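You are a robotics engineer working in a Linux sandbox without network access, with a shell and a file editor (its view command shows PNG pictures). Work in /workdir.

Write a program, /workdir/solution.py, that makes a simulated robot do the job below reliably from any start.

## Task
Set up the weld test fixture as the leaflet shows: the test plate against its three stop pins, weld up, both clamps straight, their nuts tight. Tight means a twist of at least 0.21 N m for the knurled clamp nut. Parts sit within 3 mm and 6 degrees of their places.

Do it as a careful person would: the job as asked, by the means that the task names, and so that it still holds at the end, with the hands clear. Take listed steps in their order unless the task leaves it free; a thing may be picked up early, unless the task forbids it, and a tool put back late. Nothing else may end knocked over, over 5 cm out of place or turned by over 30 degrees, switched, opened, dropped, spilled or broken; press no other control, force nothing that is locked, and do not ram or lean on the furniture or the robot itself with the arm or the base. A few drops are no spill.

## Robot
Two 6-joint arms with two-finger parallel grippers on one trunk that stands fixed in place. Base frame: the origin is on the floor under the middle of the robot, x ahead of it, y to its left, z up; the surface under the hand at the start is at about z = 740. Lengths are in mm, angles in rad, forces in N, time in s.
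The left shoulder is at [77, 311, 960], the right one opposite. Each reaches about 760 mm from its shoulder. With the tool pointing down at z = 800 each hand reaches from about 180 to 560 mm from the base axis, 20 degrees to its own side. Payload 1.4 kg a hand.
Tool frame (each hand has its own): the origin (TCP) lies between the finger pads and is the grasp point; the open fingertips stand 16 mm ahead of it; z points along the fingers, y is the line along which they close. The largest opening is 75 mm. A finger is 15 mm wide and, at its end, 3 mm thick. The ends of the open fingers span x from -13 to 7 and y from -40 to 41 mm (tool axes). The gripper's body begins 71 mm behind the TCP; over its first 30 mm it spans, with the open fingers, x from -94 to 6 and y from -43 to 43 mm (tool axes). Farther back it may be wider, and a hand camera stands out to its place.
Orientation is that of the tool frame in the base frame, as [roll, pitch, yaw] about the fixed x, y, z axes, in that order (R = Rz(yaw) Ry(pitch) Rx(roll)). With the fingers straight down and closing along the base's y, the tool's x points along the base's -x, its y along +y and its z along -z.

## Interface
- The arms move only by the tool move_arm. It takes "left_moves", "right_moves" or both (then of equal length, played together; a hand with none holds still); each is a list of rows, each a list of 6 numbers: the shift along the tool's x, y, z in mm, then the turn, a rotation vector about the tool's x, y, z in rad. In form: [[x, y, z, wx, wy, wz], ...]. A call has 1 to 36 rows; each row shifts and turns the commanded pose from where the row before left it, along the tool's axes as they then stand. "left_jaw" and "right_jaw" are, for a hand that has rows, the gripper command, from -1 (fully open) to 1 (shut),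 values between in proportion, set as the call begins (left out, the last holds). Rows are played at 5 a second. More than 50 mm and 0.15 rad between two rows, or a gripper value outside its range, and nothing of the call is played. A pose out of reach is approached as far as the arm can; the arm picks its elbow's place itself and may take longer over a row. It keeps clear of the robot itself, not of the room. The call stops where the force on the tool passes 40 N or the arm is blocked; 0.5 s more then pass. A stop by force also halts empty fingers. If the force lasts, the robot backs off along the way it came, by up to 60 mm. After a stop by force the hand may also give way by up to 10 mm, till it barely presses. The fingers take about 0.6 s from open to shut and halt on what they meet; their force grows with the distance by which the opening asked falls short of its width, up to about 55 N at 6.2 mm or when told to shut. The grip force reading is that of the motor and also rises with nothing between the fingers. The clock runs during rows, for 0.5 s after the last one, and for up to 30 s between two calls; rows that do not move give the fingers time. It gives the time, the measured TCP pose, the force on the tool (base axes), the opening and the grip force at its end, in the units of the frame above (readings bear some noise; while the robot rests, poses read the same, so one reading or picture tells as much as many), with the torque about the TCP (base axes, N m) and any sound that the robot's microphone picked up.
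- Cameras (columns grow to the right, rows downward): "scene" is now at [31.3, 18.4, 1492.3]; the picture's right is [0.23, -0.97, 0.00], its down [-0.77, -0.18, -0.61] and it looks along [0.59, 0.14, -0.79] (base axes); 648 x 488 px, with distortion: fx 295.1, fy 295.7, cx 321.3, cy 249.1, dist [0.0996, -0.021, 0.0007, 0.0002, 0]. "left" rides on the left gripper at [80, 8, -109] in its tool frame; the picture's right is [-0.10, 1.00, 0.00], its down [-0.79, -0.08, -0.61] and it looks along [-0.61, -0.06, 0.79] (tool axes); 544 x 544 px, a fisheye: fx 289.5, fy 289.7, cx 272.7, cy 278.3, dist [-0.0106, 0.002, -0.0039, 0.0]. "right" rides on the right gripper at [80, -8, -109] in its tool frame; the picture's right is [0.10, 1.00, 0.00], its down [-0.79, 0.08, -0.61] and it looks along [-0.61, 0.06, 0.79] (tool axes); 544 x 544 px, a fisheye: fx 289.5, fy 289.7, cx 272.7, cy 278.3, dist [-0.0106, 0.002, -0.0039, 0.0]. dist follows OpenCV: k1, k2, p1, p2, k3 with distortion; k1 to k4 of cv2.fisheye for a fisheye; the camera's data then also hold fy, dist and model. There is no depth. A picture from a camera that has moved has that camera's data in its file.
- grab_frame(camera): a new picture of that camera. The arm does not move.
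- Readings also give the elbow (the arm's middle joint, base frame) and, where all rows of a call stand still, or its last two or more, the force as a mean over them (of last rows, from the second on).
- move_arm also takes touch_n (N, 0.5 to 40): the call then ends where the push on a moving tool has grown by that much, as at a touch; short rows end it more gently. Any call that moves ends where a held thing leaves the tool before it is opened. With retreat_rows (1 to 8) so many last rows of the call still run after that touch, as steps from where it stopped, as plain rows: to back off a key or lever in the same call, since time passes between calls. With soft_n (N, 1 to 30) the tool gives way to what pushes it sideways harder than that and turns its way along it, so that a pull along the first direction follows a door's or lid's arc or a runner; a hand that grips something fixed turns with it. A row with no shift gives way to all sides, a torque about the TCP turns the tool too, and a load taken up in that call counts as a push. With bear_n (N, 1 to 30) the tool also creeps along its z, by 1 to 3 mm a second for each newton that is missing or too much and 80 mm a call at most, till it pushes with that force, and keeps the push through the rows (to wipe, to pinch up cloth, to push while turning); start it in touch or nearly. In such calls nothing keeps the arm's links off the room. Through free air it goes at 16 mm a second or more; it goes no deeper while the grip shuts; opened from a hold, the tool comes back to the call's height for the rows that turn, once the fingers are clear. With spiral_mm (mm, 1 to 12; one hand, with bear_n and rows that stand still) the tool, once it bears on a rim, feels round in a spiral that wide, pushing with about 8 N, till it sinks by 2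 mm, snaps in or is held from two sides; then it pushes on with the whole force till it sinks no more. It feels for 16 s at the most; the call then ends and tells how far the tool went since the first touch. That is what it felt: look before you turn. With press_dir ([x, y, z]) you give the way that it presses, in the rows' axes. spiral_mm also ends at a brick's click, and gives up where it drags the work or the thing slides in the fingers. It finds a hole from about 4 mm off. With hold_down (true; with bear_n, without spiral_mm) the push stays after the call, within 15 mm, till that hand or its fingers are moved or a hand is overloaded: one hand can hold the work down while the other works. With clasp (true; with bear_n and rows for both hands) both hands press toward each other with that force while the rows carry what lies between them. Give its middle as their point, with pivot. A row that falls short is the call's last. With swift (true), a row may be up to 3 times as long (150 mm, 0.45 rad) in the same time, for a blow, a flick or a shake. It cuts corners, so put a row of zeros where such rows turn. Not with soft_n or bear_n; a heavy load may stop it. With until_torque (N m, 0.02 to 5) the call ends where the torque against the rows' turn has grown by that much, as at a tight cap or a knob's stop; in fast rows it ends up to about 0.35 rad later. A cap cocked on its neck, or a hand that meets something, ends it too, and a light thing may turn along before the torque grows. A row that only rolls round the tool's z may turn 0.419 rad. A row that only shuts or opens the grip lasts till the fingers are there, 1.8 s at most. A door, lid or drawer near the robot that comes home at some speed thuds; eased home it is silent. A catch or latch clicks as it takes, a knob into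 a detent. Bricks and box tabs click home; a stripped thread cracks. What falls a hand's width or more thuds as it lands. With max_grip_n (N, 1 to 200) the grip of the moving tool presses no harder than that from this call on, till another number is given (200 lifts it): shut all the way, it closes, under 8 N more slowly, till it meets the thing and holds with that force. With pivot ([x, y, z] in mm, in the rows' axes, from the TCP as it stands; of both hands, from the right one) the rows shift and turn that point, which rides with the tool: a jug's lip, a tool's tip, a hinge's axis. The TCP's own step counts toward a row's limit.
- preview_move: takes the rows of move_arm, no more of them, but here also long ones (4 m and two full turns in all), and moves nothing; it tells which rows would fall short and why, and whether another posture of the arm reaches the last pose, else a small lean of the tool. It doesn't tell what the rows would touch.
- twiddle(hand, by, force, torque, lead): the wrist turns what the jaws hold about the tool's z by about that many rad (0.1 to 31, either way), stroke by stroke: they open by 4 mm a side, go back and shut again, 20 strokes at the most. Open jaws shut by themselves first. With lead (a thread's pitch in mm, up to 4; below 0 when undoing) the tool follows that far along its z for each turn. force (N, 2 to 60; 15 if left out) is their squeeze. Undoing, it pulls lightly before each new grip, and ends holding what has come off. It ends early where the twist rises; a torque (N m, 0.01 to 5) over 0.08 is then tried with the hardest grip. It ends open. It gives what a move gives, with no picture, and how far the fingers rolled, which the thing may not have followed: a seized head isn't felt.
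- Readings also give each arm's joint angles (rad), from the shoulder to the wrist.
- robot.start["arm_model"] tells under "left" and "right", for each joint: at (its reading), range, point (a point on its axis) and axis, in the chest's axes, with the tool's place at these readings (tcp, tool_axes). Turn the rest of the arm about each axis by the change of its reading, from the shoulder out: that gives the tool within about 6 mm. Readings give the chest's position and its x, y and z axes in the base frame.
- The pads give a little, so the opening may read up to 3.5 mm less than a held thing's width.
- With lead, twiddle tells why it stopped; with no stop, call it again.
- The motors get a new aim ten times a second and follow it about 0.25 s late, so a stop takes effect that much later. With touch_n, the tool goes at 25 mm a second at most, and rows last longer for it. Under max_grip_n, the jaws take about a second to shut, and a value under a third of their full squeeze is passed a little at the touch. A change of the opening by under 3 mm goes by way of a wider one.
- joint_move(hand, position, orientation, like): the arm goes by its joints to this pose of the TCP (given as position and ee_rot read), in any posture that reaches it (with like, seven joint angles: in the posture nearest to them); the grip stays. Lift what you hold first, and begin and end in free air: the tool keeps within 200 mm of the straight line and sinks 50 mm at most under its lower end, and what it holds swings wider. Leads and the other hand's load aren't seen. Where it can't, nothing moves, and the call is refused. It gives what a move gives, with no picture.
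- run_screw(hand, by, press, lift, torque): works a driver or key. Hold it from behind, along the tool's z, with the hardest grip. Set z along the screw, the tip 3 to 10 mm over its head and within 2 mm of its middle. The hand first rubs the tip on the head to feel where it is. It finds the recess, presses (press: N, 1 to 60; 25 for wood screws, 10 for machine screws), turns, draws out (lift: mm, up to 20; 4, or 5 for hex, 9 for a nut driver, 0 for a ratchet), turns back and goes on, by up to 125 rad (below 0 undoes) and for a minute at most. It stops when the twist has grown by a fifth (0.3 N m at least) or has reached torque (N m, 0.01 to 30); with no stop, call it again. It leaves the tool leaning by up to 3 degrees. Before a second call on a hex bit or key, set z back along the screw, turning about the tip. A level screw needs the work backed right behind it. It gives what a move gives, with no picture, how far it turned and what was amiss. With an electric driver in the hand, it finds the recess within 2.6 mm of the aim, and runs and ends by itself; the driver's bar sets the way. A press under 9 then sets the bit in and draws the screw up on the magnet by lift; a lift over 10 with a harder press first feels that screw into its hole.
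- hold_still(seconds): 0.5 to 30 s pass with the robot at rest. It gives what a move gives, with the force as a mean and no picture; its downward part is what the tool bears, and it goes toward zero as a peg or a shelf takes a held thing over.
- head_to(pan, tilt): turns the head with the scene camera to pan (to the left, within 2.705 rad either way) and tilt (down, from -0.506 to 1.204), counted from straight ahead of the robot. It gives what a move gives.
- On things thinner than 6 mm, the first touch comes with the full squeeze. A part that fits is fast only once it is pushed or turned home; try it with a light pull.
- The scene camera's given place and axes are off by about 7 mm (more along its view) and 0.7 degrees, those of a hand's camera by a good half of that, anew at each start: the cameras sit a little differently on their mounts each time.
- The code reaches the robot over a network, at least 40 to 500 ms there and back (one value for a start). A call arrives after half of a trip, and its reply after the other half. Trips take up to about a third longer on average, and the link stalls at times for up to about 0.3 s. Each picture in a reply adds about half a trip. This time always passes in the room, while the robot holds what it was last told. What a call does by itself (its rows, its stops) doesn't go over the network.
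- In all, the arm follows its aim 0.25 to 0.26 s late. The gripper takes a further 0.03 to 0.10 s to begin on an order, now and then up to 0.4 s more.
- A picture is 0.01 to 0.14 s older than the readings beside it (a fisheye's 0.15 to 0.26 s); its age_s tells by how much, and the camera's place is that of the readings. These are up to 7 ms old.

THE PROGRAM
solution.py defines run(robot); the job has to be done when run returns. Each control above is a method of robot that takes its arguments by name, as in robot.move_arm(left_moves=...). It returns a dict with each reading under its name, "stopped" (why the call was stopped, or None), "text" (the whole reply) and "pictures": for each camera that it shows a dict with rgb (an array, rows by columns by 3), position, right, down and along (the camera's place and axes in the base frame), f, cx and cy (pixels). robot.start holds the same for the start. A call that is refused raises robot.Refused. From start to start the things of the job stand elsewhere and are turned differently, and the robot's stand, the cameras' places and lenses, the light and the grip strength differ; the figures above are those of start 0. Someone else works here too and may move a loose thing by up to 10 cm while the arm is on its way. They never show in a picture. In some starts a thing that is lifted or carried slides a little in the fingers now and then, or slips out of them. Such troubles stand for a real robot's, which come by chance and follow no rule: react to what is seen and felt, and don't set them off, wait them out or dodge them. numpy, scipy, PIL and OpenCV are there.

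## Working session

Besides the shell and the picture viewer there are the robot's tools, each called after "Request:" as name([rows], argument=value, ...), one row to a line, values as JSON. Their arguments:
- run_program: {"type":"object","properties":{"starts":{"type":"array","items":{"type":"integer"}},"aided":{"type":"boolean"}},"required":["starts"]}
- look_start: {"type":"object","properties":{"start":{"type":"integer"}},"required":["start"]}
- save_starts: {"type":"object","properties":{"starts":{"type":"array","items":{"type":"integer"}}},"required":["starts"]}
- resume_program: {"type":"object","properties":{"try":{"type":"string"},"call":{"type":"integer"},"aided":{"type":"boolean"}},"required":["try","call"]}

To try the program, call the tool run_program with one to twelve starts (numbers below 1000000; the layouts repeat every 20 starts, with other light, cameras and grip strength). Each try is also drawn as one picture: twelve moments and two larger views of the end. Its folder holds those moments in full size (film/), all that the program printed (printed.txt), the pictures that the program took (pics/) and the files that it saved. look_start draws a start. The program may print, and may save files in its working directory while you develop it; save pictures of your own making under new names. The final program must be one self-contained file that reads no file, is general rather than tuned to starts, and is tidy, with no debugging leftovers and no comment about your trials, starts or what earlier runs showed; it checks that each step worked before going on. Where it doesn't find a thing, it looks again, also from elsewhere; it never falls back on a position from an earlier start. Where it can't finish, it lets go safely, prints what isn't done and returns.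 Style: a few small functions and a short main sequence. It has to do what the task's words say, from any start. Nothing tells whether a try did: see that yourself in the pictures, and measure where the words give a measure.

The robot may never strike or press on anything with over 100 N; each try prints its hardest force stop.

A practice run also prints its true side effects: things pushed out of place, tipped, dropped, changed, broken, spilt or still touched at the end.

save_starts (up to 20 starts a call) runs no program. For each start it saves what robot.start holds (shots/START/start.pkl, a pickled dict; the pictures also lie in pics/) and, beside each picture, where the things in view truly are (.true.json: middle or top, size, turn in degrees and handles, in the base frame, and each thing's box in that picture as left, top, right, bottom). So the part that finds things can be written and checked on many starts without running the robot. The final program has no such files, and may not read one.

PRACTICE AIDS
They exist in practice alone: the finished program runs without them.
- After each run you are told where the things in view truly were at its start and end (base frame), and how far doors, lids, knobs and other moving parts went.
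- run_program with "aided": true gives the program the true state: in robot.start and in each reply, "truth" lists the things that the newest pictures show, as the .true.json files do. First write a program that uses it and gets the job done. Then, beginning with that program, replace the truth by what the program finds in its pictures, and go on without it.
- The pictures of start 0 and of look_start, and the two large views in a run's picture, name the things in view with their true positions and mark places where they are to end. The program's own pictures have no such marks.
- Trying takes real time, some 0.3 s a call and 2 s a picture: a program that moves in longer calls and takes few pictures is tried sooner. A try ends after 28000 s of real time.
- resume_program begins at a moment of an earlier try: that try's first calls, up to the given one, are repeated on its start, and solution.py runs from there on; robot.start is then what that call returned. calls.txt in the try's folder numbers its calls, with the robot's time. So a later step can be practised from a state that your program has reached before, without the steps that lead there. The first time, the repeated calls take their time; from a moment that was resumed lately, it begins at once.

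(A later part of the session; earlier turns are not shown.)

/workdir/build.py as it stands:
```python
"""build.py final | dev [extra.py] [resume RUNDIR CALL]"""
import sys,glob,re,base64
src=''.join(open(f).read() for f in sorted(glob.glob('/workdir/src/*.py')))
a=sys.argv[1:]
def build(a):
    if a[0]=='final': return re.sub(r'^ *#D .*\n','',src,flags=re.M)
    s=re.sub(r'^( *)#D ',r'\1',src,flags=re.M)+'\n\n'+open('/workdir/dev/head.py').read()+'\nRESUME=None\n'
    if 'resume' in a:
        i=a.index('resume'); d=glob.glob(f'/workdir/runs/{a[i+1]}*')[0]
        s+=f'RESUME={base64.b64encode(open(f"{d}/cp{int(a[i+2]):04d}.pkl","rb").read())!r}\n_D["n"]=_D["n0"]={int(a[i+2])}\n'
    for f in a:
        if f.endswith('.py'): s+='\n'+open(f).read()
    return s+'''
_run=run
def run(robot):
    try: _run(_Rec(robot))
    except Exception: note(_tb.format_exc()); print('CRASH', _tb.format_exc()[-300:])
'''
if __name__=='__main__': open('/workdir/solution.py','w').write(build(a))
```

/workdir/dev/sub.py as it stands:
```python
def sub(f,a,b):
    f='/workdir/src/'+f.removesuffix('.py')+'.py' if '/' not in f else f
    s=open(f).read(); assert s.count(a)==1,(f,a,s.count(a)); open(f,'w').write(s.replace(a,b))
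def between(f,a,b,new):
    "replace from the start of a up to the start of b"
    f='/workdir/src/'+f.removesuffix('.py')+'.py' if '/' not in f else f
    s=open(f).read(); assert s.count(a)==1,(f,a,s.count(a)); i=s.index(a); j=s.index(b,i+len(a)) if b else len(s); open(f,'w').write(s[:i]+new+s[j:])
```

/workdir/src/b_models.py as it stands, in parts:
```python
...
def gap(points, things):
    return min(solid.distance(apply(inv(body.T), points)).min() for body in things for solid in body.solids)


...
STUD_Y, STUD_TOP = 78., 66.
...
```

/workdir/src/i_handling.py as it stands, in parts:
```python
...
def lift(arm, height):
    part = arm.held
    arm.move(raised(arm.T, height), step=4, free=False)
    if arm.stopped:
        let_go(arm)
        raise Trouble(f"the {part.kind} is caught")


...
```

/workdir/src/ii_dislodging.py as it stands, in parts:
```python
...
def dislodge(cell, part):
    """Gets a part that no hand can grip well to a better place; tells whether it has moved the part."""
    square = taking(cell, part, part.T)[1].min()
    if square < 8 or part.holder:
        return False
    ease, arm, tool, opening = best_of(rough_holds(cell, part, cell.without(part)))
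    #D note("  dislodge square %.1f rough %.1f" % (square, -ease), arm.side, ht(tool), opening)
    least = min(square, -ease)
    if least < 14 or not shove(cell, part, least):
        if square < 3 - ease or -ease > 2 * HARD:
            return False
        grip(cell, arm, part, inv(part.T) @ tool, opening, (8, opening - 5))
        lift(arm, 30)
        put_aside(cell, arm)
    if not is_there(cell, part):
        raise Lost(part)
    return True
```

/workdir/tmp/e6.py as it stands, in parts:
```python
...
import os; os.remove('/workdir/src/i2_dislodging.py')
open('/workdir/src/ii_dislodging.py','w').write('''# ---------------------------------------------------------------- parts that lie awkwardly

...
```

View /workdir/tmp/a.png

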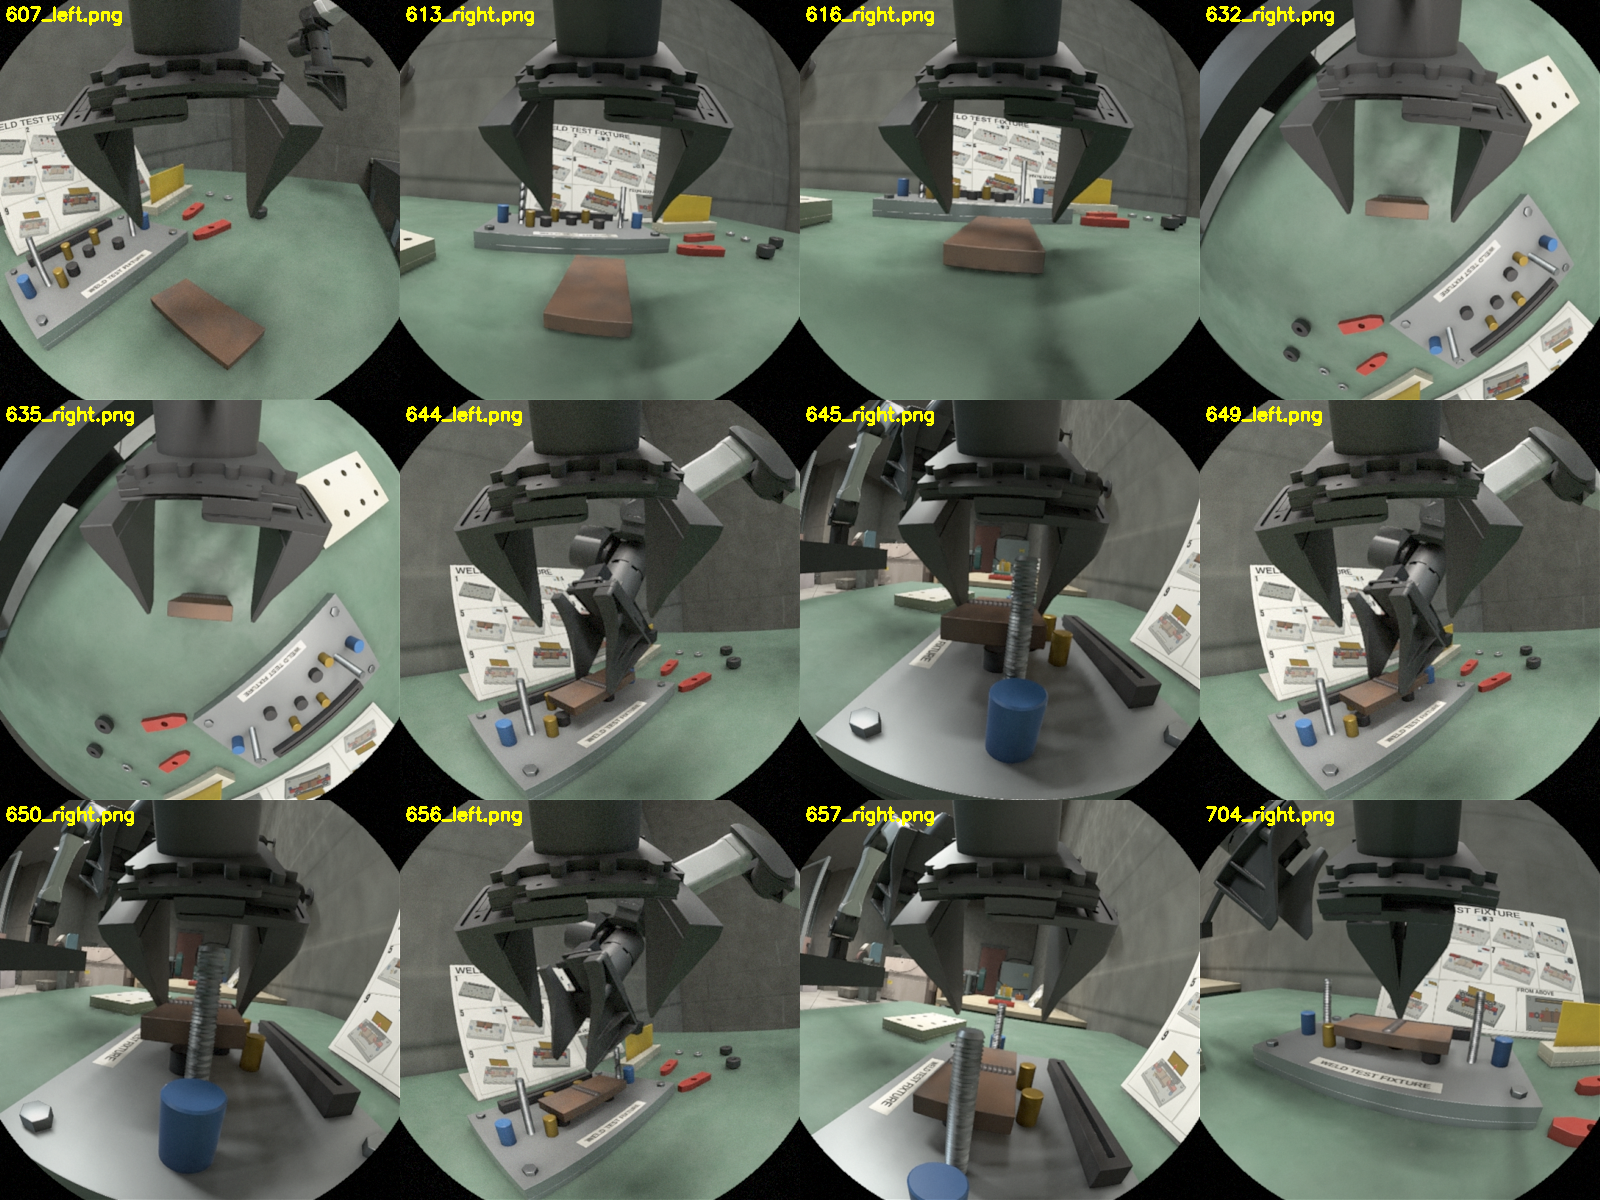

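```bash
cd /workdir && python3 - <<'EOF'
import sys; sys.path.insert(0,'dev')
from sub import *
sub('ii_dislodging','''        lift(arm, 30)
''','''        lift(arm, STUD_TOP + 20 if gap(part.middle, [cell.fixture]) < 30 else 30)
''')
EOF
python3 build.py dev; df -h /workdir | tail -1
```

```text
/dev/vda        252G   14G   68G  17% /
```

Request:
run_program(starts=[154,145,143,144,150,139,140,141,147,153,136,152])

```text
start 154: the program ran to its end; ended at 2124 s after 1013 calls; force stops 0; side effects: none; picture: runs/039_start154/film.png
truly, at the start (base frame, mm): rest button middle [404.0, 318.0, 763.0], turned -101.0 degrees; rest button middle [396.0, 276.0, 763.0], turned -101.0 degrees; rest button middle [387.0, 235.0, 763.0], turned -101.0 degrees; stop pin middle [379.0, 194.0, 767.0], turned -101.0 degrees; stop pin middle [453.0, 308.0, 767.0], turned -101.0 degrees; stop pin middle [445.0, 267.0, 767.0], turned -101.0 degrees; heel post middle [436.0, 225.0, 769.0], turned -101.0 degrees; heel post middle [428.0, 184.0, 769.0], turned -101.0 degrees; welded test plate middle [645.0, 221.0, 747.0], turned -63.0 degrees; strap clamp middle [477.0, -175.0, 746.0], turned -113.0 degrees; thick washer middle [575.0, -354.0, 744.0], turned -61.0 degrees; strap clamp middle [554.0, -235.0, 746.0], turned -85.0 degrees; thick washer middle [519.0, -343.0, 744.0], turned -97.0 degrees; spark shield middle [642.0, -272.0, 785.0], turned -84.0 degrees; knurled clamp nut middle [420.0, -269.0, 750.0], turned -10.0 degrees; knurled clamp nut middle [449.0, -359.0, 750.0], turned 22.0 degrees
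truly, at the end (base frame, mm): rest button middle [557.0, 40.0, 763.0], turned -74.0 degrees; stop pin middle [547.0, 62.0, 767.0], turned -108.0 degrees; stop pin middle [598.0, -26.0, 767.0], turned -126.0 degrees; heel post middle [566.0, 106.0, 769.0], turned -144.0 degrees; heel post middle [566.0, -106.0, 769.0], turned -100.0 degrees; welded test plate middle [567.0, -1.0, 783.0], turned -92.0 degrees; strap clamp middle [566.0, -79.0, 794.0], turned -90.0 degrees; thick washer middle [565.0, -77.0, 804.0], turned -35.0 degrees; strap clamp middle [567.0, 80.0, 794.0], turned 91.0 degrees; thick washer middle [566.0, 78.0, 804.0], turned -61.0 degrees; spark shield middle [638.0, -1.0, 799.0], turned 90.0 degrees; knurled clamp nut middle [566.0, 78.0, 818.0], turned -18.0 degrees; knurled clamp nut middle [566.0, -78.0, 818.0], turned -5.0 degrees; pin rack middle [416.0, 251.0, 751.0], turned -101.0 degrees
The fixture is set up.

start 145: the program ran to its end; ended at 1985 s after 961 calls; force stops 0; side effects: none; picture: runs/039_start145/film.png
truly, at the start (base frame, mm): rest button middle [389.0, 329.0, 763.0], turned -100.0 degrees; rest button middle [381.0, 288.0, 763.0], turned -100.0 degrees; rest button middle [374.0, 246.0, 763.0], turned -100.0 degrees; stop pin middle [367.0, 205.0, 767.0], turned -100.0 degrees; stop pin middle [438.0, 320.0, 767.0], turned -100.0 degrees; stop pin middle [431.0, 279.0, 767.0], turned -100.0 degrees; heel post middle [424.0, 238.0, 769.0], turned -100.0 degrees; heel post middle [416.0, 196.0, 769.0], turned -100.0 degrees; welded test plate middle [665.0, 368.0, 747.0], turned -78.0 degrees; strap clamp middle [418.0, -2.0, 746.0], turned -60.0 degrees; thick washer middle [440.0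, -145.0, 744.0], turned -86.0 degrees; strap clamp middle [527.0, -111.0, 746.0], turned -67.0 degrees; thick washer middle [584.0, -126.0, 744.0], turned -122.0 degrees; spark shield middle [690.0, -197.0, 785.0], turned -87.0 degrees; knurled clamp nut middle [373.0, -146.0, 750.0], turned 27.0 degrees; knurled clamp nut middle [513.0, -299.0, 750.0], turned -22.0 degrees
truly, at the end (base frame, mm): rest button middle [557.0, 140.0, 763.0], turned -54.0 degrees; rest button middle [557.0, 60.0, 763.0], turned -126.0 degrees; stop pin middle [547.0, 162.0, 767.0], turned -130.0 degrees; stop pin middle [599.0, 126.0, 768.0], turned -145.0 degrees; stop pin middle [599.0, 74.0, 767.0], turned -120.0 degrees; heel post middle [566.0, 206.0, 769.0], turned -138.0 degrees; heel post middle [566.0, -6.0, 769.0], turned -96.0 degrees; welded test plate middle [567.0, 99.0, 783.0], turned -92.0 degrees; strap clamp middle [567.0, 21.0, 794.0], turned -87.0 degrees; thick washer middle [567.0, 178.0, 804.0], turned -57.0 degrees; strap clamp middle [567.0, 179.0, 794.0], turned 91.0 degrees; thick washer middle [565.0, 22.0, 804.0], turned -110.0 degrees; spark shield middle [637.0, 99.0, 799.0], turned -90.0 degrees; knurled clamp nut middle [566.0, 178.0, 818.0], turned 10.0 degrees; knurled clamp nut middle [566.0, 22.0, 818.0], turned -23.0 degrees; pin rack middle [402.0, 263.0, 751.0], turned -100.0 degrees
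The fixture is set up.

start 143: the program ran to its end; ended at 1972 s after 833 calls; force stops 0; side effects: none; picture: runs/039_start143/film.png
truly, at the start (base frame, mm): rest button middle [470.0, 337.0, 763.0], turned -125.0 degrees; rest button middle [446.0, 303.0, 763.0], turned -125.0 degrees; rest button middle [422.0, 269.0, 763.0], turned -125.0 degrees; stop pin middle [397.0, 234.0, 767.0], turned -125.0 degrees; stop pin middle [511.0, 308.0, 767.0], turned -125.0 degrees; stop pin middle [487.0, 274.0, 767.0], turned -125.0 degrees; heel post middle [462.0, 240.0, 769.0], turned -125.0 degrees; heel post middle [438.0, 205.0, 769.0], turned -125.0 degrees; welded test plate middle [656.0, 351.0, 747.0], turned -50.0 degrees; strap clamp middle [455.0, -95.0, 746.0], turned -73.0 degrees; thick washer middle [488.0, -285.0, 744.0], turned -123.0 degrees; strap clamp middle [565.0, -150.0, 746.0], turned -91.0 degrees; thick washer middle [580.0, -243.0, 744.0], turned -111.0 degrees; spark shield middle [651.0, -244.0, 785.0], turned -98.0 degrees; knurled clamp nut middle [406.0, -187.0, 750.0], turned 28.0 degrees; knurled clamp nut middle [425.0, -327.0, 750.0], turned 23.0 degrees
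truly, at the end (base frame, mm): rest button middle [557.0, 90.0, 763.0], turned -118.0 degrees; rest button middle [557.0, 10.0, 763.0], turned 168.0 degrees; stop pin middle [547.0, 113.0, 768.0], turned -132.0 degrees; stop pin middle [599.0, 76.0, 768.0], turned -171.0 degrees; stop pin middle [599.0, 24.0, 767.0], turned -169.0 degrees; heel post middle [567.0, 156.0, 769.0], turned -169.0 degrees; heel post middle [566.0, -56.0, 769.0], turned -133.0 degrees; welded test plate middle [568.0, 50.0, 783.0], turned -92.0 degrees; strap clamp middle [567.0, -29.0, 794.0], turned -91.0 degrees; thick washer middle [567.0, 128.0, 804.0], turned -70.0 degrees; strap clamp middle [567.0, 130.0, 794.0], turned 89.0 degrees; thick washer middle [566.0, -28.0, 804.0], turned -95.0 degrees; spark shield middle [636.0, 49.0, 799.0], turned -90.0 degrees; knurled clamp nut middle [566.0, 128.0, 818.0], turned 5.0 degrees; knurled clamp nut middle [566.0, -28.0, 818.0], turned 8.0 degrees; pin rack middle [454.0, 271.0, 751.0], turned -125.0 degrees
The fixture is set up.

start 144: the program ran to its end; ended at 2428 s after 958 calls; force stops 0; side effects: none; picture: runs/039_start144/film.png
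truly, at the start (base frame, mm): rest button middle [485.0, 366.0, 763.0], turned -87.0 degrees; rest button middle [487.0, 324.0, 763.0], turned -87.0 degrees; rest button middle [489.0, 282.0, 763.0], turned -87.0 degrees; stop pin middle [492.0, 240.0, 767.0], turned -87.0 degrees; stop pin middle [534.0, 369.0, 767.0], turned -87.0 degrees; stop pin middle [537.0, 327.0, 767.0], turned -87.0 degrees; heel post middle [539.0, 285.0, 769.0], turned -87.0 degrees; heel post middle [542.0, 243.0, 769.0], turned -87.0 degrees; welded test plate middle [694.0, 289.0, 747.0], turned -69.0 degrees; strap clamp middle [511.0, -231.0, 746.0], turned -82.0 degrees; thick washer middle [397.0, -184.0, 744.0], turned -55.0 degrees; strap clamp middle [574.0, -210.0, 746.0], turned -115.0 degrees; thick washer middle [572.0, -339.0, 744.0], turned -56.0 degrees; spark shield middle [657.0, -307.0, 785.0], turned -103.0 degrees; knurled clamp nut middle [557.0, -427.0, 750.0], turned 8.0 degrees; knurled clamp nut middle [495.0, -396.0, 750.0], turned -21.0 degrees
truly, at the end (base frame, mm): rest button middle [557.0, -40.0, 763.0], turned -132.0 degrees; rest button middle [557.0, 40.0, 763.0], turned -72.0 degrees; stop pin middle [599.0, -26.0, 768.0], turned -114.0 degrees; stop pin middle [599.0, 26.0, 768.0], turned -146.0 degrees; stop pin middle [547.0, 62.0, 767.0], turned -96.0 degrees; heel post middle [566.0, -106.0, 769.0], turned -60.0 degrees; heel post middle [566.0, 106.0, 769.0], turned -132.0 degrees; welded test plate middle [567.0, -1.0, 783.0], turned -91.0 degrees; strap clamp middle [567.0, 79.0, 794.0], turned 90.0 degrees; thick washer middle [566.0, 78.0, 804.0], turned -26.0 degrees; strap clamp middle [566.0, -79.0, 794.0], turned -91.0 degrees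; thick washer middle [566.0, -77.0, 804.0], turned -26.0 degrees; spark shield middle [637.0, -1.0, 799.0], turned -90.0 degrees; knurled clamp nut middle [566.0, -78.0, 818.0], turned 9.0 degrees; knurled clamp nut middle [566.0, 78.0, 818.0], turned -30.0 degrees; pin rack middle [513.0, 305.0, 751.0], turned -87.0 degrees
Trying again: the washer is not where it was.
The fixture is set up.

start 150: the program ran to its end; ended at 2059 s after 1001 calls; force stops 0; side effects: none; picture: runs/039_start150/film.png
truly, at the start (base frame, mm): rest button middle [503.0, 313.0, 763.0], turned -85.0 degrees; rest button middle [506.0, 272.0, 763.0], turned -85.0 degrees; rest button middle [510.0, 230.0, 763.0], turned -85.0 degrees; stop pin middle [513.0, 188.0, 767.0], turned -85.0 degrees; stop pin middle [553.0, 317.0, 767.0], turned -85.0 degrees; stop pin middle [556.0, 276.0, 767.0], turned -85.0 degrees; heel post middle [560.0, 234.0, 769.0], turned -85.0 degrees; heel post middle [563.0, 192.0, 769.0], turned -85.0 degrees; welded test plate middle [651.0, 249.0, 747.0], turned -77.0 degrees; strap clamp middle [429.0, -109.0, 746.0], turned -87.0 degrees; thick washer middle [365.0, -258.0, 744.0], turned -58.0 degrees; strap clamp middle [504.0, -208.0, 746.0], turned -59.0 degrees; thick washer middle [584.0, -311.0, 744.0], turned -70.0 degrees; spark shield middle [660.0, -280.0, 785.0], turned -75.0 degrees; knurled clamp nut middle [389.0, -330.0, 750.0], turned 17.0 degrees; knurled clamp nut middle [586.0, -424.0, 750.0], turned -25.0 degrees
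truly, at the end (base frame, mm): rest button middle [557.0, -40.0, 763.0], turned -125.0 degrees; rest button middle [557.0, 40.0, 763.0], turned -67.0 degrees; stop pin middle [599.0, -26.0, 767.0], turned -109.0 degrees; stop pin middle [599.0, 26.0, 768.0], turned -73.0 degrees; stop pin middle [547.0, 63.0, 767.0], turned -84.0 degrees; heel post middle [566.0, -106.0, 769.0], turned -60.0 degrees; heel post middle [566.0, 106.0, 769.0], turned -127.0 degrees; welded test plate middle [567.0, -1.0, 783.0], turned -91.0 degrees; strap clamp middle [567.0, 80.0, 794.0], turned 91.0 degrees; thick washer middle [566.0, 78.0, 804.0], turned -23.0 degrees; strap clamp middle [566.0, -79.0, 794.0], turned -89.0 degrees; thick washer middle [566.0, -77.0, 804.0], turned -41.0 degrees; spark shield middle [636.0, -1.0, 799.0], turned 90.0 degrees; knurled clamp nut middle [566.0, 78.0, 818.0], turned -17.0 degrees; knurled clamp nut middle [566.0, -78.0, 818.0], turned -40.0 degrees; pin rack middle [533.0, 253.0, 751.0], turned -85.0 degrees
Trying again: the shield has missed its slot.
The fixture is set up.

start 139: the program ran to its end; ended at 2281 s after 1054 calls; force stops 0; side effects: none; picture: runs/039_start139/film.png
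truly, at the start (base frame, mm): rest button middle [472.0, 342.0, 763.0], turned -109.0 degrees; rest button middle [458.0, 302.0, 763.0], turned -109.0 degrees; rest button middle [445.0, 263.0, 763.0], turned -109.0 degrees; stop pin middle [431.0, 223.0, 767.0], turned -109.0 degrees; stop pin middle [519.0, 326.0, 767.0], turned -109.0 degrees; stop pin middle [506.0, 286.0, 767.0], turned -109.0 degrees; heel post middle [492.0, 246.0, 769.0], turned -109.0 degrees; heel post middle [478.0, 207.0, 769.0], turned -109.0 degrees; welded test plate middle [699.0, 274.0, 747.0], turned -79.0 degrees; strap clamp middle [542.0, -166.0, 746.0], turned -77.0 degrees; thick washer middle [479.0, -197.0, 744.0], turned -78.0 degrees; strap clamp middle [601.0, -183.0, 746.0], turned -90.0 degrees; thick washer middle [599.0, -289.0, 744.0], turned -116.0 degrees; spark shield middle [700.0, -267.0, 785.0], turned -85.0 degrees; knurled clamp nut middle [412.0, -264.0, 750.0], turned -10.0 degrees; knurled clamp nut middle [487.0, -278.0, 750.0], turned 16.0 degrees
truly, at the end (base frame, mm): rest button middle [607.0, 90.0, 763.0], turned -102.0 degrees; stop pin middle [597.0, 113.0, 767.0], turned -151.0 degrees; stop pin middle [649.0, 24.0, 767.0], turned -127.0 degrees; heel post middle [616.0, 156.0, 769.0], turned -150.0 degrees; heel post middle [616.0, -56.0, 769.0], turned -102.0 degrees; welded test plate middle [617.0, 50.0, 783.0], turned -92.0 degrees; strap clamp middle [616.0, -30.0, 794.0], turned -91.0 degrees; thick washer middle [616.0, 128.0, 804.0], turned -37.0 degrees; strap clamp middle [617.0, 129.0, 794.0], turned 92.0 degrees; thick washer middle [616.0, -27.0, 804.0], turned -94.0 degrees; spark shield middle [686.0, 50.0, 799.0],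 turned 90.0 degrees; knurled clamp nut middle [616.0, 128.0, 818.0], turned -19.0 degrees; knurled clamp nut middle [616.0, -28.0, 818.0], turned -18.0 degrees; pin rack middle [475.0, 274.0, 751.0], turned -109.0 degrees
The fixture is set up.

start 140: the program ran to its end; ended at 3811 s after 2195 calls; force stops 0; side effects: none; picture: runs/039_start140/film.png
truly, at the start (base frame, mm): rest button middle [488.0, 308.0, 763.0], turned -116.0 degrees; rest button middle [469.0, 270.0, 763.0], turned -116.0 degrees; rest button middle [451.0, 232.0, 763.0], turned -116.0 degrees; stop pin middle [432.0, 194.0, 767.0], turned -116.0 degrees; stop pin middle [533.0, 286.0, 767.0], turned -116.0 degrees; stop pin middle [514.0, 248.0, 767.0], turned -116.0 degrees; heel post middle [496.0, 210.0, 769.0], turned -116.0 degrees; heel post middle [477.0, 173.0, 769.0], turned -116.0 degrees; welded test plate middle [721.0, 295.0, 747.0], turned -53.0 degrees; strap clamp middle [493.0, -179.0, 746.0], turned -79.0 degrees; thick washer middle [429.0, -148.0, 744.0], turned -66.0 degrees; strap clamp middle [623.0, -184.0, 746.0], turned -88.0 degrees; thick washer middle [527.0, -283.0, 744.0], turned -57.0 degrees; spark shield middle [699.0, -240.0, 785.0], turned -106.0 degrees; knurled clamp nut middle [443.0, -269.0, 750.0], turned -21.0 degrees; knurled clamp nut middle [597.0, -296.0, 750.0], turned 3.0 degrees
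truly, at the end (base frame, mm): rest button middle [607.0, 90.0, 763.0], turned -106.0 degrees; stop pin middle [597.0, 112.0, 767.0], turned -126.0 degrees; stop pin middle [649.0, 76.0, 768.0], turned -107.0 degrees; heel post middle [616.0, 156.0, 769.0], turned -156.0 degrees; heel post middle [616.0, -56.0, 769.0], turned -114.0 degrees; welded test plate middle [617.0, 45.0, 783.0], turned -92.0 degrees; strap clamp middle [616.0, 130.0, 794.0], turned 90.0 degrees; thick washer middle [615.0, 128.0, 804.0], turned -30.0 degrees; strap clamp middle [617.0, -29.0, 794.0], turned -89.0 degrees; thick washer middle [616.0, -28.0, 804.0], turned 2.0 degrees; spark shield middle [699.0, -240.0, 785.0], turned -106.0 degrees; knurled clamp nut middle [616.0, 128.0, 820.0], turned 68.0 degrees; knurled clamp nut middle [597.0, -296.0, 750.0], turned 3.0 degrees; pin rack middle [483.0, 239.0, 751.0], turned -115.0 degrees
Trying again: the washer does not go in.
Trying again: a nut has dragged its clamp or the plate along.
Trying again: the nut is not to be found.
Trying again: the nut is not to be found.
Trying again: the nut is not to be found.
Trying again: a nut has dragged its clamp or the plate along.
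Stopped: the nut could not be set. Not done: nut, nut, shield

start 141: the program ran to its end; ended at 2233 s after 1107 calls; force stops 0; side effects: none; picture: runs/039_start141/film.png
truly, at the start (base frame, mm): rest button middle [396.0, 329.0, 763.0], turned -109.0 degrees; rest button middle [382.0, 289.0, 763.0], turned -109.0 degrees; rest button middle [369.0, 249.0, 763.0], turned -109.0 degrees; stop pin middle [355.0, 209.0, 767.0], turned -109.0 degrees; stop pin middle [443.0, 312.0, 767.0], turned -109.0 degrees; stop pin middle [429.0, 273.0, 767.0], turned -109.0 degrees; heel post middle [416.0, 233.0, 769.0], turned -109.0 degrees; heel post middle [402.0, 193.0, 769.0], turned -109.0 degrees; welded test plate middle [619.0, 363.0, 747.0], turned -80.0 degrees; strap clamp middle [388.0, -34.0, 746.0], turned -79.0 degrees; thick washer middle [436.0, -214.0, 744.0], turned -98.0 degrees; strap clamp middle [456.0, -11.0, 746.0], turned -104.0 degrees; thick washer middle [587.0, -95.0, 744.0], turned -119.0 degrees; spark shield middle [644.0, -200.0, 785.0], turned -87.0 degrees; knurled clamp nut middle [397.0, -267.0, 750.0], turned -21.0 degrees; knurled clamp nut middle [492.0, -289.0, 750.0], turned 28.0 degrees
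truly, at the end (base frame, mm): rest button middle [557.0, 140.0, 763.0], turned -127.0 degrees; rest button middle [557.0, 60.0, 763.0], turned -138.0 degrees; stop pin middle [547.0, 163.0, 767.0], turned -144.0 degrees; stop pin middle [599.0, 74.0, 767.0], turned -126.0 degrees; heel post middle [566.0, 206.0, 769.0], turned -175.0 degrees; heel post middle [566.0, -6.0, 769.0], turned -102.0 degrees; welded test plate middle [567.0, 100.0, 783.0], turned -92.0 degrees; strap clamp middle [567.0, 21.0, 794.0], turned -90.0 degrees; thick washer middle [567.0, 178.0, 804.0], turned -62.0 degrees; strap clamp middle [567.0, 180.0, 794.0], turned 88.0 degrees; thick washer middle [566.0, 23.0, 804.0], turned -100.0 degrees; spark shield middle [638.0, 99.0, 799.0], turned -90.0 degrees; knurled clamp nut middle [566.0, 178.0, 818.0], turned -29.0 degrees; knurled clamp nut middle [566.0, 22.0, 818.0], turned 10.0 degrees; pin rack middle [399.0, 261.0, 751.0], turned -109.0 degrees
Trying again: the plate is not where it was.
The fixture is set up.

start 147: the program ran to its end; ended at 2175 s after 1068 calls; force stops 0; side effects: none; picture: runs/039_start147/film.png
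truly, at the start (base frame, mm): rest button middle [441.0, 333.0, 763.0], turned -75.0 degrees; rest button middle [452.0, 292.0, 763.0], turned -75.0 degrees; rest button middle [463.0, 252.0, 763.0], turned -75.0 degrees; stop pin middle [473.0, 211.0, 767.0], turned -75.0 degrees; stop pin middle [490.0, 346.0, 767.0], turned -75.0 degrees; stop pin middle [500.0, 305.0, 767.0], turned -75.0 degrees; heel post middle [511.0, 264.0, 769.0], turned -75.0 degrees; heel post middle [522.0, 224.0, 769.0], turned -75.0 degrees; welded test plate middle [640.0, 220.0, 747.0], turned -113.0 degrees; strap clamp middle [449.0, -209.0, 746.0], turned -77.0 degrees; thick washer middle [465.0, -288.0, 744.0], turned -109.0 degrees; strap clamp middle [535.0, -195.0, 746.0], turned -86.0 degrees; thick washer middle [565.0, -339.0, 744.0], turned -127.0 degrees; spark shield middle [635.0, -279.0, 785.0], turned -101.0 degrees; knurled clamp nut middle [455.0, -354.0, 750.0], turned -36.0 degrees; knurled clamp nut middle [557.0, -405.0, 750.0], turned -27.0 degrees
truly, at the end (base frame, mm): rest button middle [557.0, -40.0, 763.0], turned -120.0 degrees; stop pin middle [599.0, -26.0, 767.0], turned -102.0 degrees; stop pin middle [599.0, 26.0, 768.0], turned -126.0 degrees; stop pin middle [547.0, 63.0, 768.0], turned -84.0 degrees; heel post middle [566.0, -106.0, 769.0], turned -47.0 degrees; heel post middle [566.0, 106.0, 769.0], turned -120.0 degrees; welded test plate middle [567.0, 0.0, 783.0], turned 88.0 degrees; strap clamp middle [567.0, 79.0, 794.0], turned 90.0 degrees; thick washer middle [566.0, 78.0, 804.0], turned -73.0 degrees; strap clamp middle [566.0, -79.0, 794.0], turned -90.0 degrees; thick washer middle [566.0, -78.0, 804.0], turned -99.0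 degrees; spark shield middle [635.0, 0.0, 799.0], turned -90.0 degrees; knurled clamp nut middle [566.0, 78.0, 818.0], turned -49.0 degrees; knurled clamp nut middle [566.0, -78.0, 818.0], turned -45.0 degrees; pin rack middle [481.0, 278.0, 751.0], turned -75.0 degrees
Trying again: the shield does not stand plumb in its slot.
The fixture is set up.

start 153: the program ran to its end; ended at 1985 s after 932 calls; force stops 0; side effects: none; picture: runs/039_start153/film.png
truly, at the start (base frame, mm): rest button middle [446.0, 308.0, 763.0], turned -99.0 degrees; rest button middle [439.0, 266.0, 763.0], turned -99.0 degrees; rest button middle [433.0, 225.0, 763.0], turned -99.0 degrees; stop pin middle [427.0, 183.0, 767.0], turned -99.0 degrees; stop pin middle [495.0, 300.0, 767.0], turned -99.0 degrees; stop pin middle [489.0, 259.0, 767.0], turned -99.0 degrees; heel post middle [482.0, 217.0, 769.0], turned -99.0 degrees; heel post middle [476.0, 176.0, 769.0], turned -99.0 degrees; welded test plate middle [680.0, 283.0, 747.0], turned -49.0 degrees; strap clamp middle [528.0, -113.0, 746.0], turned -50.0 degrees; thick washer middle [526.0, -182.0, 744.0], turned -104.0 degrees; strap clamp middle [610.0, -182.0, 746.0], turned -78.0 degrees; thick washer middle [586.0, -265.0, 744.0], turned -82.0 degrees; spark shield middle [713.0, -232.0, 785.0], turned -63.0 degrees; knurled clamp nut middle [461.0, -328.0, 750.0], turned -11.0 degrees; knurled clamp nut middle [532.0, -300.0, 750.0], turned -19.0 degrees
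truly, at the end (base frame, mm): rest button middle [607.0, 90.0, 763.0], turned -71.0 degrees; rest button middle [607.0, 10.0, 763.0], turned -125.0 degrees; stop pin middle [597.0, 112.0, 767.0], turned -144.0 degrees; stop pin middle [649.0, 76.0, 768.0], turned -85.0 degrees; stop pin middle [648.0, 24.0, 767.0], turned -120.0 degrees; heel post middle [616.0, 156.0, 769.0], turned -131.0 degrees; heel post middle [616.0, -56.0, 769.0], turned -95.0 degrees; welded test plate middle [617.0, 49.0, 783.0], turned -91.0 degrees; strap clamp middle [617.0, 129.0, 794.0], turned 90.0 degrees; thick washer middle [617.0, 128.0, 804.0], turned -79.0 degrees; strap clamp middle [616.0, -29.0, 794.0], turned -90.0 degrees; thick washer middle [616.0, -27.0, 804.0], turned -60.0 degrees; spark shield middle [687.0, 49.0, 799.0], turned 90.0 degrees; knurled clamp nut middle [616.0, -28.0, 818.0], turned -27.0 degrees; knurled clamp nut middle [616.0, 128.0, 818.0], turned -33.0 degrees; pin rack middle [461.0, 242.0, 751.0], turned -98.0 degrees
The fixture is set up.

start 136: the program ran to its end; ended at 2172 s after 983 calls; force stops 0; side effects: none; picture: runs/039_start136/film.png
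truly, at the start (base frame, mm): rest button middle [417.0, 303.0, 763.0], turned -76.0 degrees; rest button middle [427.0, 262.0, 763.0], turned -76.0 degrees; rest button middle [437.0, 221.0, 763.0], turned -76.0 degrees; stop pin middle [447.0, 181.0, 767.0], turned -76.0 degrees; stop pin middle [466.0, 315.0, 767.0], turned -76.0 degrees; stop pin middle [476.0, 274.0, 767.0], turned -76.0 degrees; heel post middle [486.0, 233.0, 769.0], turned -76.0 degrees; heel post middle [496.0, 193.0, 769.0], turned -76.0 degrees; welded test plate middle [678.0, 255.0, 747.0], turned -90.0 degrees; strap clamp middle [432.0, -203.0, 746.0], turned -44.0 degrees; thick washer middle [463.0, -307.0, 744.0], turned -91.0 degrees; strap clamp middle [547.0, -230.0, 746.0], turned -70.0 degrees; thick washer middle [566.0, -304.0, 744.0], turned -66.0 degrees; spark shield middle [666.0, -302.0, 785.0], turned -71.0 degrees; knurled clamp nut middle [466.0, -401.0, 750.0], turned -22.0 degrees; knurled clamp nut middle [580.0, -355.0, 750.0], turned 24.0 degrees
truly, at the end (base frame, mm): rest button middle [557.0, 40.0, 763.0], turned -107.0 degrees; stop pin middle [598.0, -26.0, 767.0], turned -96.0 degrees; stop pin middle [599.0, 26.0, 767.0], turned -67.0 degrees; stop pin middle [547.0, 63.0, 767.0], turned -84.0 degrees; heel post middle [565.0, -106.0, 769.0], turned -54.0 degrees; heel post middle [566.0, 106.0, 769.0], turned -114.0 degrees; welded test plate middle [566.0, 0.0, 783.0], turned -92.0 degrees; strap clamp middle [567.0, 80.0, 794.0], turned 87.0 degrees; thick washer middle [567.0, 78.0, 804.0], turned -59.0 degrees; strap clamp middle [566.0, -79.0, 794.0], turned -92.0 degrees; thick washer middle [565.0, -78.0, 804.0], turned -25.0 degrees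; spark shield middle [637.0, 0.0, 799.0], turned 90.0 degrees; knurled clamp nut middle [566.0, 78.0, 818.0], turned -28.0 degrees; knurled clamp nut middle [566.0, -78.0, 818.0], turned -5.0 degrees; pin rack middle [456.0, 248.0, 751.0], turned -76.0 degrees
Trying again: the clamp is not where it was.
The fixture is set up.

start 152: the program ran to its end; ended at 2016 s after 979 calls; force stops 0; side effects: none; picture: runs/039_start152/film.png
truly, at the start (base frame, mm): rest button middle [375.0, 319.0, 763.0], turned -69.0 degrees; rest button middle [390.0, 280.0, 763.0], turned -69.0 degrees; rest button middle [405.0, 241.0, 763.0], turned -69.0 degrees; stop pin middle [421.0, 202.0, 767.0], turned -69.0 degrees; stop pin middle [421.0, 337.0, 767.0], turned -69.0 degrees; stop pin middle [436.0, 298.0, 767.0], turned -69.0 degrees; heel post middle [452.0, 259.0, 769.0], turned -69.0 degrees; heel post middle [467.0, 220.0, 769.0], turned -69.0 degrees; welded test plate middle [667.0, 303.0, 747.0], turned -65.0 degrees; strap clamp middle [461.0, -175.0, 746.0], turned -97.0 degrees; thick washer middle [383.0, -271.0, 744.0], turned -85.0 degrees; strap clamp middle [524.0, -207.0, 746.0], turned -69.0 degrees; thick washer middle [620.0, -172.0, 744.0], turned -59.0 degrees; spark shield middle [653.0, -295.0, 785.0], turned -76.0 degrees; knurled clamp nut middle [384.0, -372.0, 750.0], turned -18.0 degrees; knurled clamp nut middle [526.0, -357.0, 750.0], turned -7.0 degrees
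truly, at the end (base frame, mm): rest button middle [557.0, 40.0, 763.0], turned -102.0 degrees; stop pin middle [599.0, -26.0, 767.0], turned -90.0 degrees; stop pin middle [599.0, 26.0, 768.0], turned -115.0 degrees; stop pin middle [547.0, 63.0, 768.0], turned -47.0 degrees; heel post middle [566.0, -106.0, 769.0], turned -54.0 degrees; heel post middle [566.0, 106.0, 769.0], turned -108.0 degrees; welded test plate middle [567.0, 1.0, 783.0], turned -92.0 degrees; strap clamp middle [567.0, 80.0, 794.0], turned 90.0 degrees; thick washer middle [567.0, 78.0, 804.0], turned -45.0 degrees; strap clamp middle [567.0, -79.0, 794.0], turned -91.0 degrees; thick washer middle [566.0, -77.0, 804.0], turned 5.0 degrees; spark shield middle [637.0, -1.0, 799.0], turned 90.0 degrees; knurled clamp nut middle [566.0, -78.0, 818.0], turned -17.0 degrees; knurled clamp nut middle [566.0, 78.0, 818.0], turned -21.0 degrees; pin rack middle [421.0, 269.0, 751.0], turned -69.0 degrees
The fixture is set up.
```

```bash
cd /workdir && grep -E "TROUBLE|STOPPED|FOUND|STAND|DOUBT|SOUND" runs/039_start*/log.txt | cut -c10-190; grep -nE "STEP|RESULT|gaps|after|push |TROUBLE|strokes" runs/039_start140/log.txt | cut -d: -f2- | sed -n 17,120p | cut -c1-150
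```

```text
start136/log.txt:519 TROUBLE the clamp is not where it was ['do_step', 'set_clamp', 'bring', 'grip']
start136/log.txt:537   FOUND [ 453.7 -250.   740.6] [  0.8   0.4 100. ]
start136/log.txt:625   DOUBT
start136/log.txt:980   STAND [-0.3  2.6 -0.  -0.   0.  13.6]
start139/log.txt:1035   STAND [-11.8   8.6  -0.   -0.    0.   31.4]
start139/log.txt:1053   STAND [11.5 20.7  0.  -0.   0.  11.6]
start140/log.txt:42   DOUBT
start140/log.txt:69   DOUBT
start140/log.txt:518   DOUBT
start140/log.txt:532   DOUBT
start140/log.txt:622   DOUBT
start140/log.txt:673   DOUBT
start140/log.txt:683   DOUBT
start140/log.txt:707   DOUBT
start140/log.txt:1002   DOUBT
start140/log.txt:1028   DOUBT
start140/log.txt:1498 TROUBLE the washer does not go in ['do_step', 'set_round', 'mate']
start140/log.txt:1518   DOUBT
start140/log.txt:1518   FOUND [398.8 -10.5 741.5] [ 4.4 -0.6 99.9]
start140/log.txt:1811 TROUBLE a nut has dragged its clamp or the plate along ['do_step', 'tighten']
start140/log.txt:1871 TROUBLE the nut is not to be found ['do_step', 'recover', 'find_again']
start140/log.txt:1931 TROUBLE the nut is not to be found ['do_step', 'recover', 'find_again']
start140/log.txt:1991 TROUBLE the nut is not to be found ['do_step', 'recover', 'find_again']
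start140/log.txt:2006   DOUBT
start140/log.txt:2030   DOUBT
start140/log.txt:2059   DOUBT
start140/log.txt:2138   DOUBT
start140/log.txt:2194 TROUBLE a nut has dragged its clamp or the plate along ['do_step', 'tighten']
start141/log.txt:509 TROUBLE the plate is not where it was ['do_step', 'set_plate', 'bring', 'dislodge', 'grip']
start141/log.txt:538   FOUND [569.5 345.3 738.8] [  0.4   0.1 100. ]
start141/log.txt:1089   STAND [ -4.2  -5.5  -0.   -0.    0.  159.1]
start141/log.txt:1106   STAND [  9.2  -8.1  -0.    0.    0.  169.5]
start143/log.txt:831   STAND [ -3.  -10.1   0.    0.    0.  -10.6]
start144/log.txt:553 TROUBLE the washer is not where it was ['do_step', 'set_round', 'bring', 'grip']
start144/log.txt:574   FOUND [ 340.7 -142.2  739.7] [ -2.2   1.  100. ]
start144/log.txt:956   STAND [ -1.4  -5.7   0.    0.    0.  -15.4]
start145/log.txt:942   STAND [ -5.4  -2.9   0.   -0.   -0.  157.5]
start145/log.txt:958   STAND [  7.6 -10.4  -0.    0.   -0.  168.5]
start147/log.txt:1042 TROUBLE the shield does not stand plumb in its slot ['do_step', 'seat_shield']
start147/log.txt:1066   STAND [  0.7  -4.4  -0.   -0.    0.  -12.4]
start150/log.txt:910 TROUBLE the shield has missed its slot ['do_step', 'set_shield']
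start150/log.txt:999   STAND [-4.8  8.5  0.  -0.  -0.  16.2]
start152/log.txt:977   STAND [-5.   2.7  0.  -0.   0.  15.4]
start153/log.txt:930   STAND [ 2.3  1.3  0.   0.   0.  12.5]
start154/log.txt:995   STAND [-5.   6.5 -0.  -0.   0.  21.9]
start154/log.txt:1010   STAND [ 9.7 12.5  0.  -0.  -0.  10.1]
576 STEP plate [ 0.  0. 14.]
634   gaps [ 3.8  4.1 11.2] [ -3.5 -10.9  -0.    0.    0.    0.3]
634   push plate left 5.9 mm cost 0.5 [-10   1  -5] h-11 t45
650   gaps [4.7 0.8 6.4] [-3.1 -7.5 -0.  -0.   0.  -4.3]
650   push plate right 8.4 mm cost 1.2 [-4 -9 -6] h55 t51
669   gaps [ 2.4 -1.7 10.5] [ -1.  -11.8   0.   -0.    0.   -4.5]
669   push plate right 12.5 mm cost 1.5 [-4 -8 -6] h49 t51
683   gaps [ 3.4 -2.3  4.3] [-1.1 -6.4 -0.   0.   0.  -6.3]
683   push plate right 6.3 mm cost 1.2 [-4 -9 -6] h55 t51
697   gaps [ 3.2 -2.5  3.6] [-0.8 -5.7  0.  -0.   0.  -6.3]
697   push plate right 5.6 mm cost 1.2 [-4 -8 -6] h55 t54
707   gaps [ 2.9 -2.9  3.9] [-0.6 -6.1 -0.   0.   0.  -6.4]
707   push plate right 5.9 mm cost 1.2 [-4 -8 -6] h55 t54
721   gaps [ 3.7 -1.9  3.2] [-1.3 -5.2  0.  -0.   0.  -6.2]
721   push plate left 5.0 mm cost 0.5 [-10   2  -5] h-17 t45
740   gaps [1.7 0.4 0.8] [-0.8 -1.  -0.  -0.   0.  -1.4]
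740   push plate left 3.4 mm cost 0.5 [-10   1  -5] h-11 t45
755   gaps [1.3 0.9 0.1] [-0.8  0.   0.   0.   0.  -0.4]
755   RESULT plate [-0.8  0.   0.   0.   0.  -0.4]
755 STEP clamp [ 0. 78. 26.]
986   push clamp left 6.1 mm cost 0.5 [-10   0  -5] h-5 t45
1002   RESULT clamp [ 1.2  0.1 -0.  -0.   0.   0.9]
1002 STEP clamp [  0. -78.  26.]
1078   push clamp left 9.8 mm cost 0.7 [-9  3 -5] h-21 t45
1092   push clamp right 2.4 mm cost 0.7 [-10  -2  -5] h17 t45
1109   RESULT clamp [ 0.6  0.3 -0.   0.   0.   1.3]
1109 STEP washer [ 0. 78. 38.]
1143   RESULT washer [-0.2 -0.2  0.   0.   0.  -0. ]
1143 STEP washer [  0. -78.  38.]
1498 TROUBLE the washer does not go in ['do_step', 'set_round', 'mate']
1682   RESULT washer [-2.1  0.9  1.2 -0.   0.   0. ]
1682 STEP nut [ 0. 78. 46.]
1712   gaps [ 0.9 -1.5 -5.9] [ 0.7  5.2  0.  -0.  -0.  -2.6]
1714   strokes 1 left 45.0 [ 42. -77.]
1785   after plate [ 0.3 -5.5 -0.   0.  -0.  -1.6]
1785   strokes -1 left 45.0 [ 42. -77.]
1811 TROUBLE a nut has dragged its clamp or the plate along ['do_step', 'tighten']
1871 TROUBLE the nut is not to be found ['do_step', 'recover', 'find_again']
1931 TROUBLE the nut is not to be found ['do_step', 'recover', 'find_again']
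1991 TROUBLE the nut is not to be found ['do_step', 'recover', 'find_again']
2001   gaps [-0.1 -1.9  7.3] [ 1.1 -7.7 -0.   0.  -0.  -2. ]
2001   push plate right 9.3 mm cost 2.6 [-4 -7 -7] h37 t60
2016   gaps [0.8 0.8 5.3] [-0.5 -5.  -0.  -0.   0.  -0.1]
2016   push plate right 7.3 mm cost 2.8 [-4 -7 -7] h37 t60
2030   gaps [1.2 0.7 5.2] [-0.6 -5.  -0.  -0.   0.  -0.5]
2030   push plate right 7.2 mm cost 2.6 [-4 -7 -7] h37 t60
2044   gaps [-0.8 -2.7  4.4] [ 1.9 -4.9 -0.  -0.   0.  -2.1]
2044   push plate right 6.4 mm cost 2.9 [-4 -7 -7] h37 t60
2055   gaps [-0.6 -2.6  4.6] [ 1.7 -5.2  0.  -0.   0.  -2.2]
2055   push plate right 6.6 mm cost 2.8 [-4 -7 -7] h37 t60
2069   gaps [-0.3 -2.1  4.4] [ 1.4 -4.9 -0.   0.   0.  -2. ]
2069   push plate right 6.4 mm cost 2.7 [-4 -7 -7] h37 t60
2080   gaps [-0.7 -2.6  4.6] [ 1.8 -5.1 -0.  -0.   0.  -2.1]
2080   push plate right 6.6 mm cost 2.9 [-4 -7 -7] h37 t60
2091   gaps [-0.8 -2.5  4.5] [ 1.8 -4.9 -0.  -0.   0.  -2. ]
2091   push plate right 6.5 mm cost 2.9 [-4 -7 -7] h37 t60
2102   gaps [-0.5 -2.4  4.5] [ 1.6 -5.  -0.   0.   0.  -2.1]
2102   push plate right 6.5 mm cost 2.8 [-4 -7 -7] h37 t60
2112   gaps [-0.3 -2.5  4.3] [ 1.5 -4.9 -0.  -0.   0.  -2.4]
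2112   push plate right 6.3 mm cost 2.7 [-4 -7 -7] h37 t60
2124   gaps [-0.6 -2.6  4.6] [ 1.7 -5.1  0.  -0.   0.  -2.3]
2124   push plate right 6.6 mm cost 2.8 [-4 -7 -7] h37 t60
2136   gaps [-0.8 -2.4 -0.1] [ 1.8 -0.2 -0.  -0.   0.  -1.8]
2138   strokes 1 left 45.0 [ 42. -77.]
2170   after plate [ 0.5 -4.5 -0.  -0.   0.  -1.4]
2170   strokes -1 left 45.0 [ 42. -77.]
2194 TROUBLE a nut has dragged its clamp or the plate along ['do_step', 'tighten']
```

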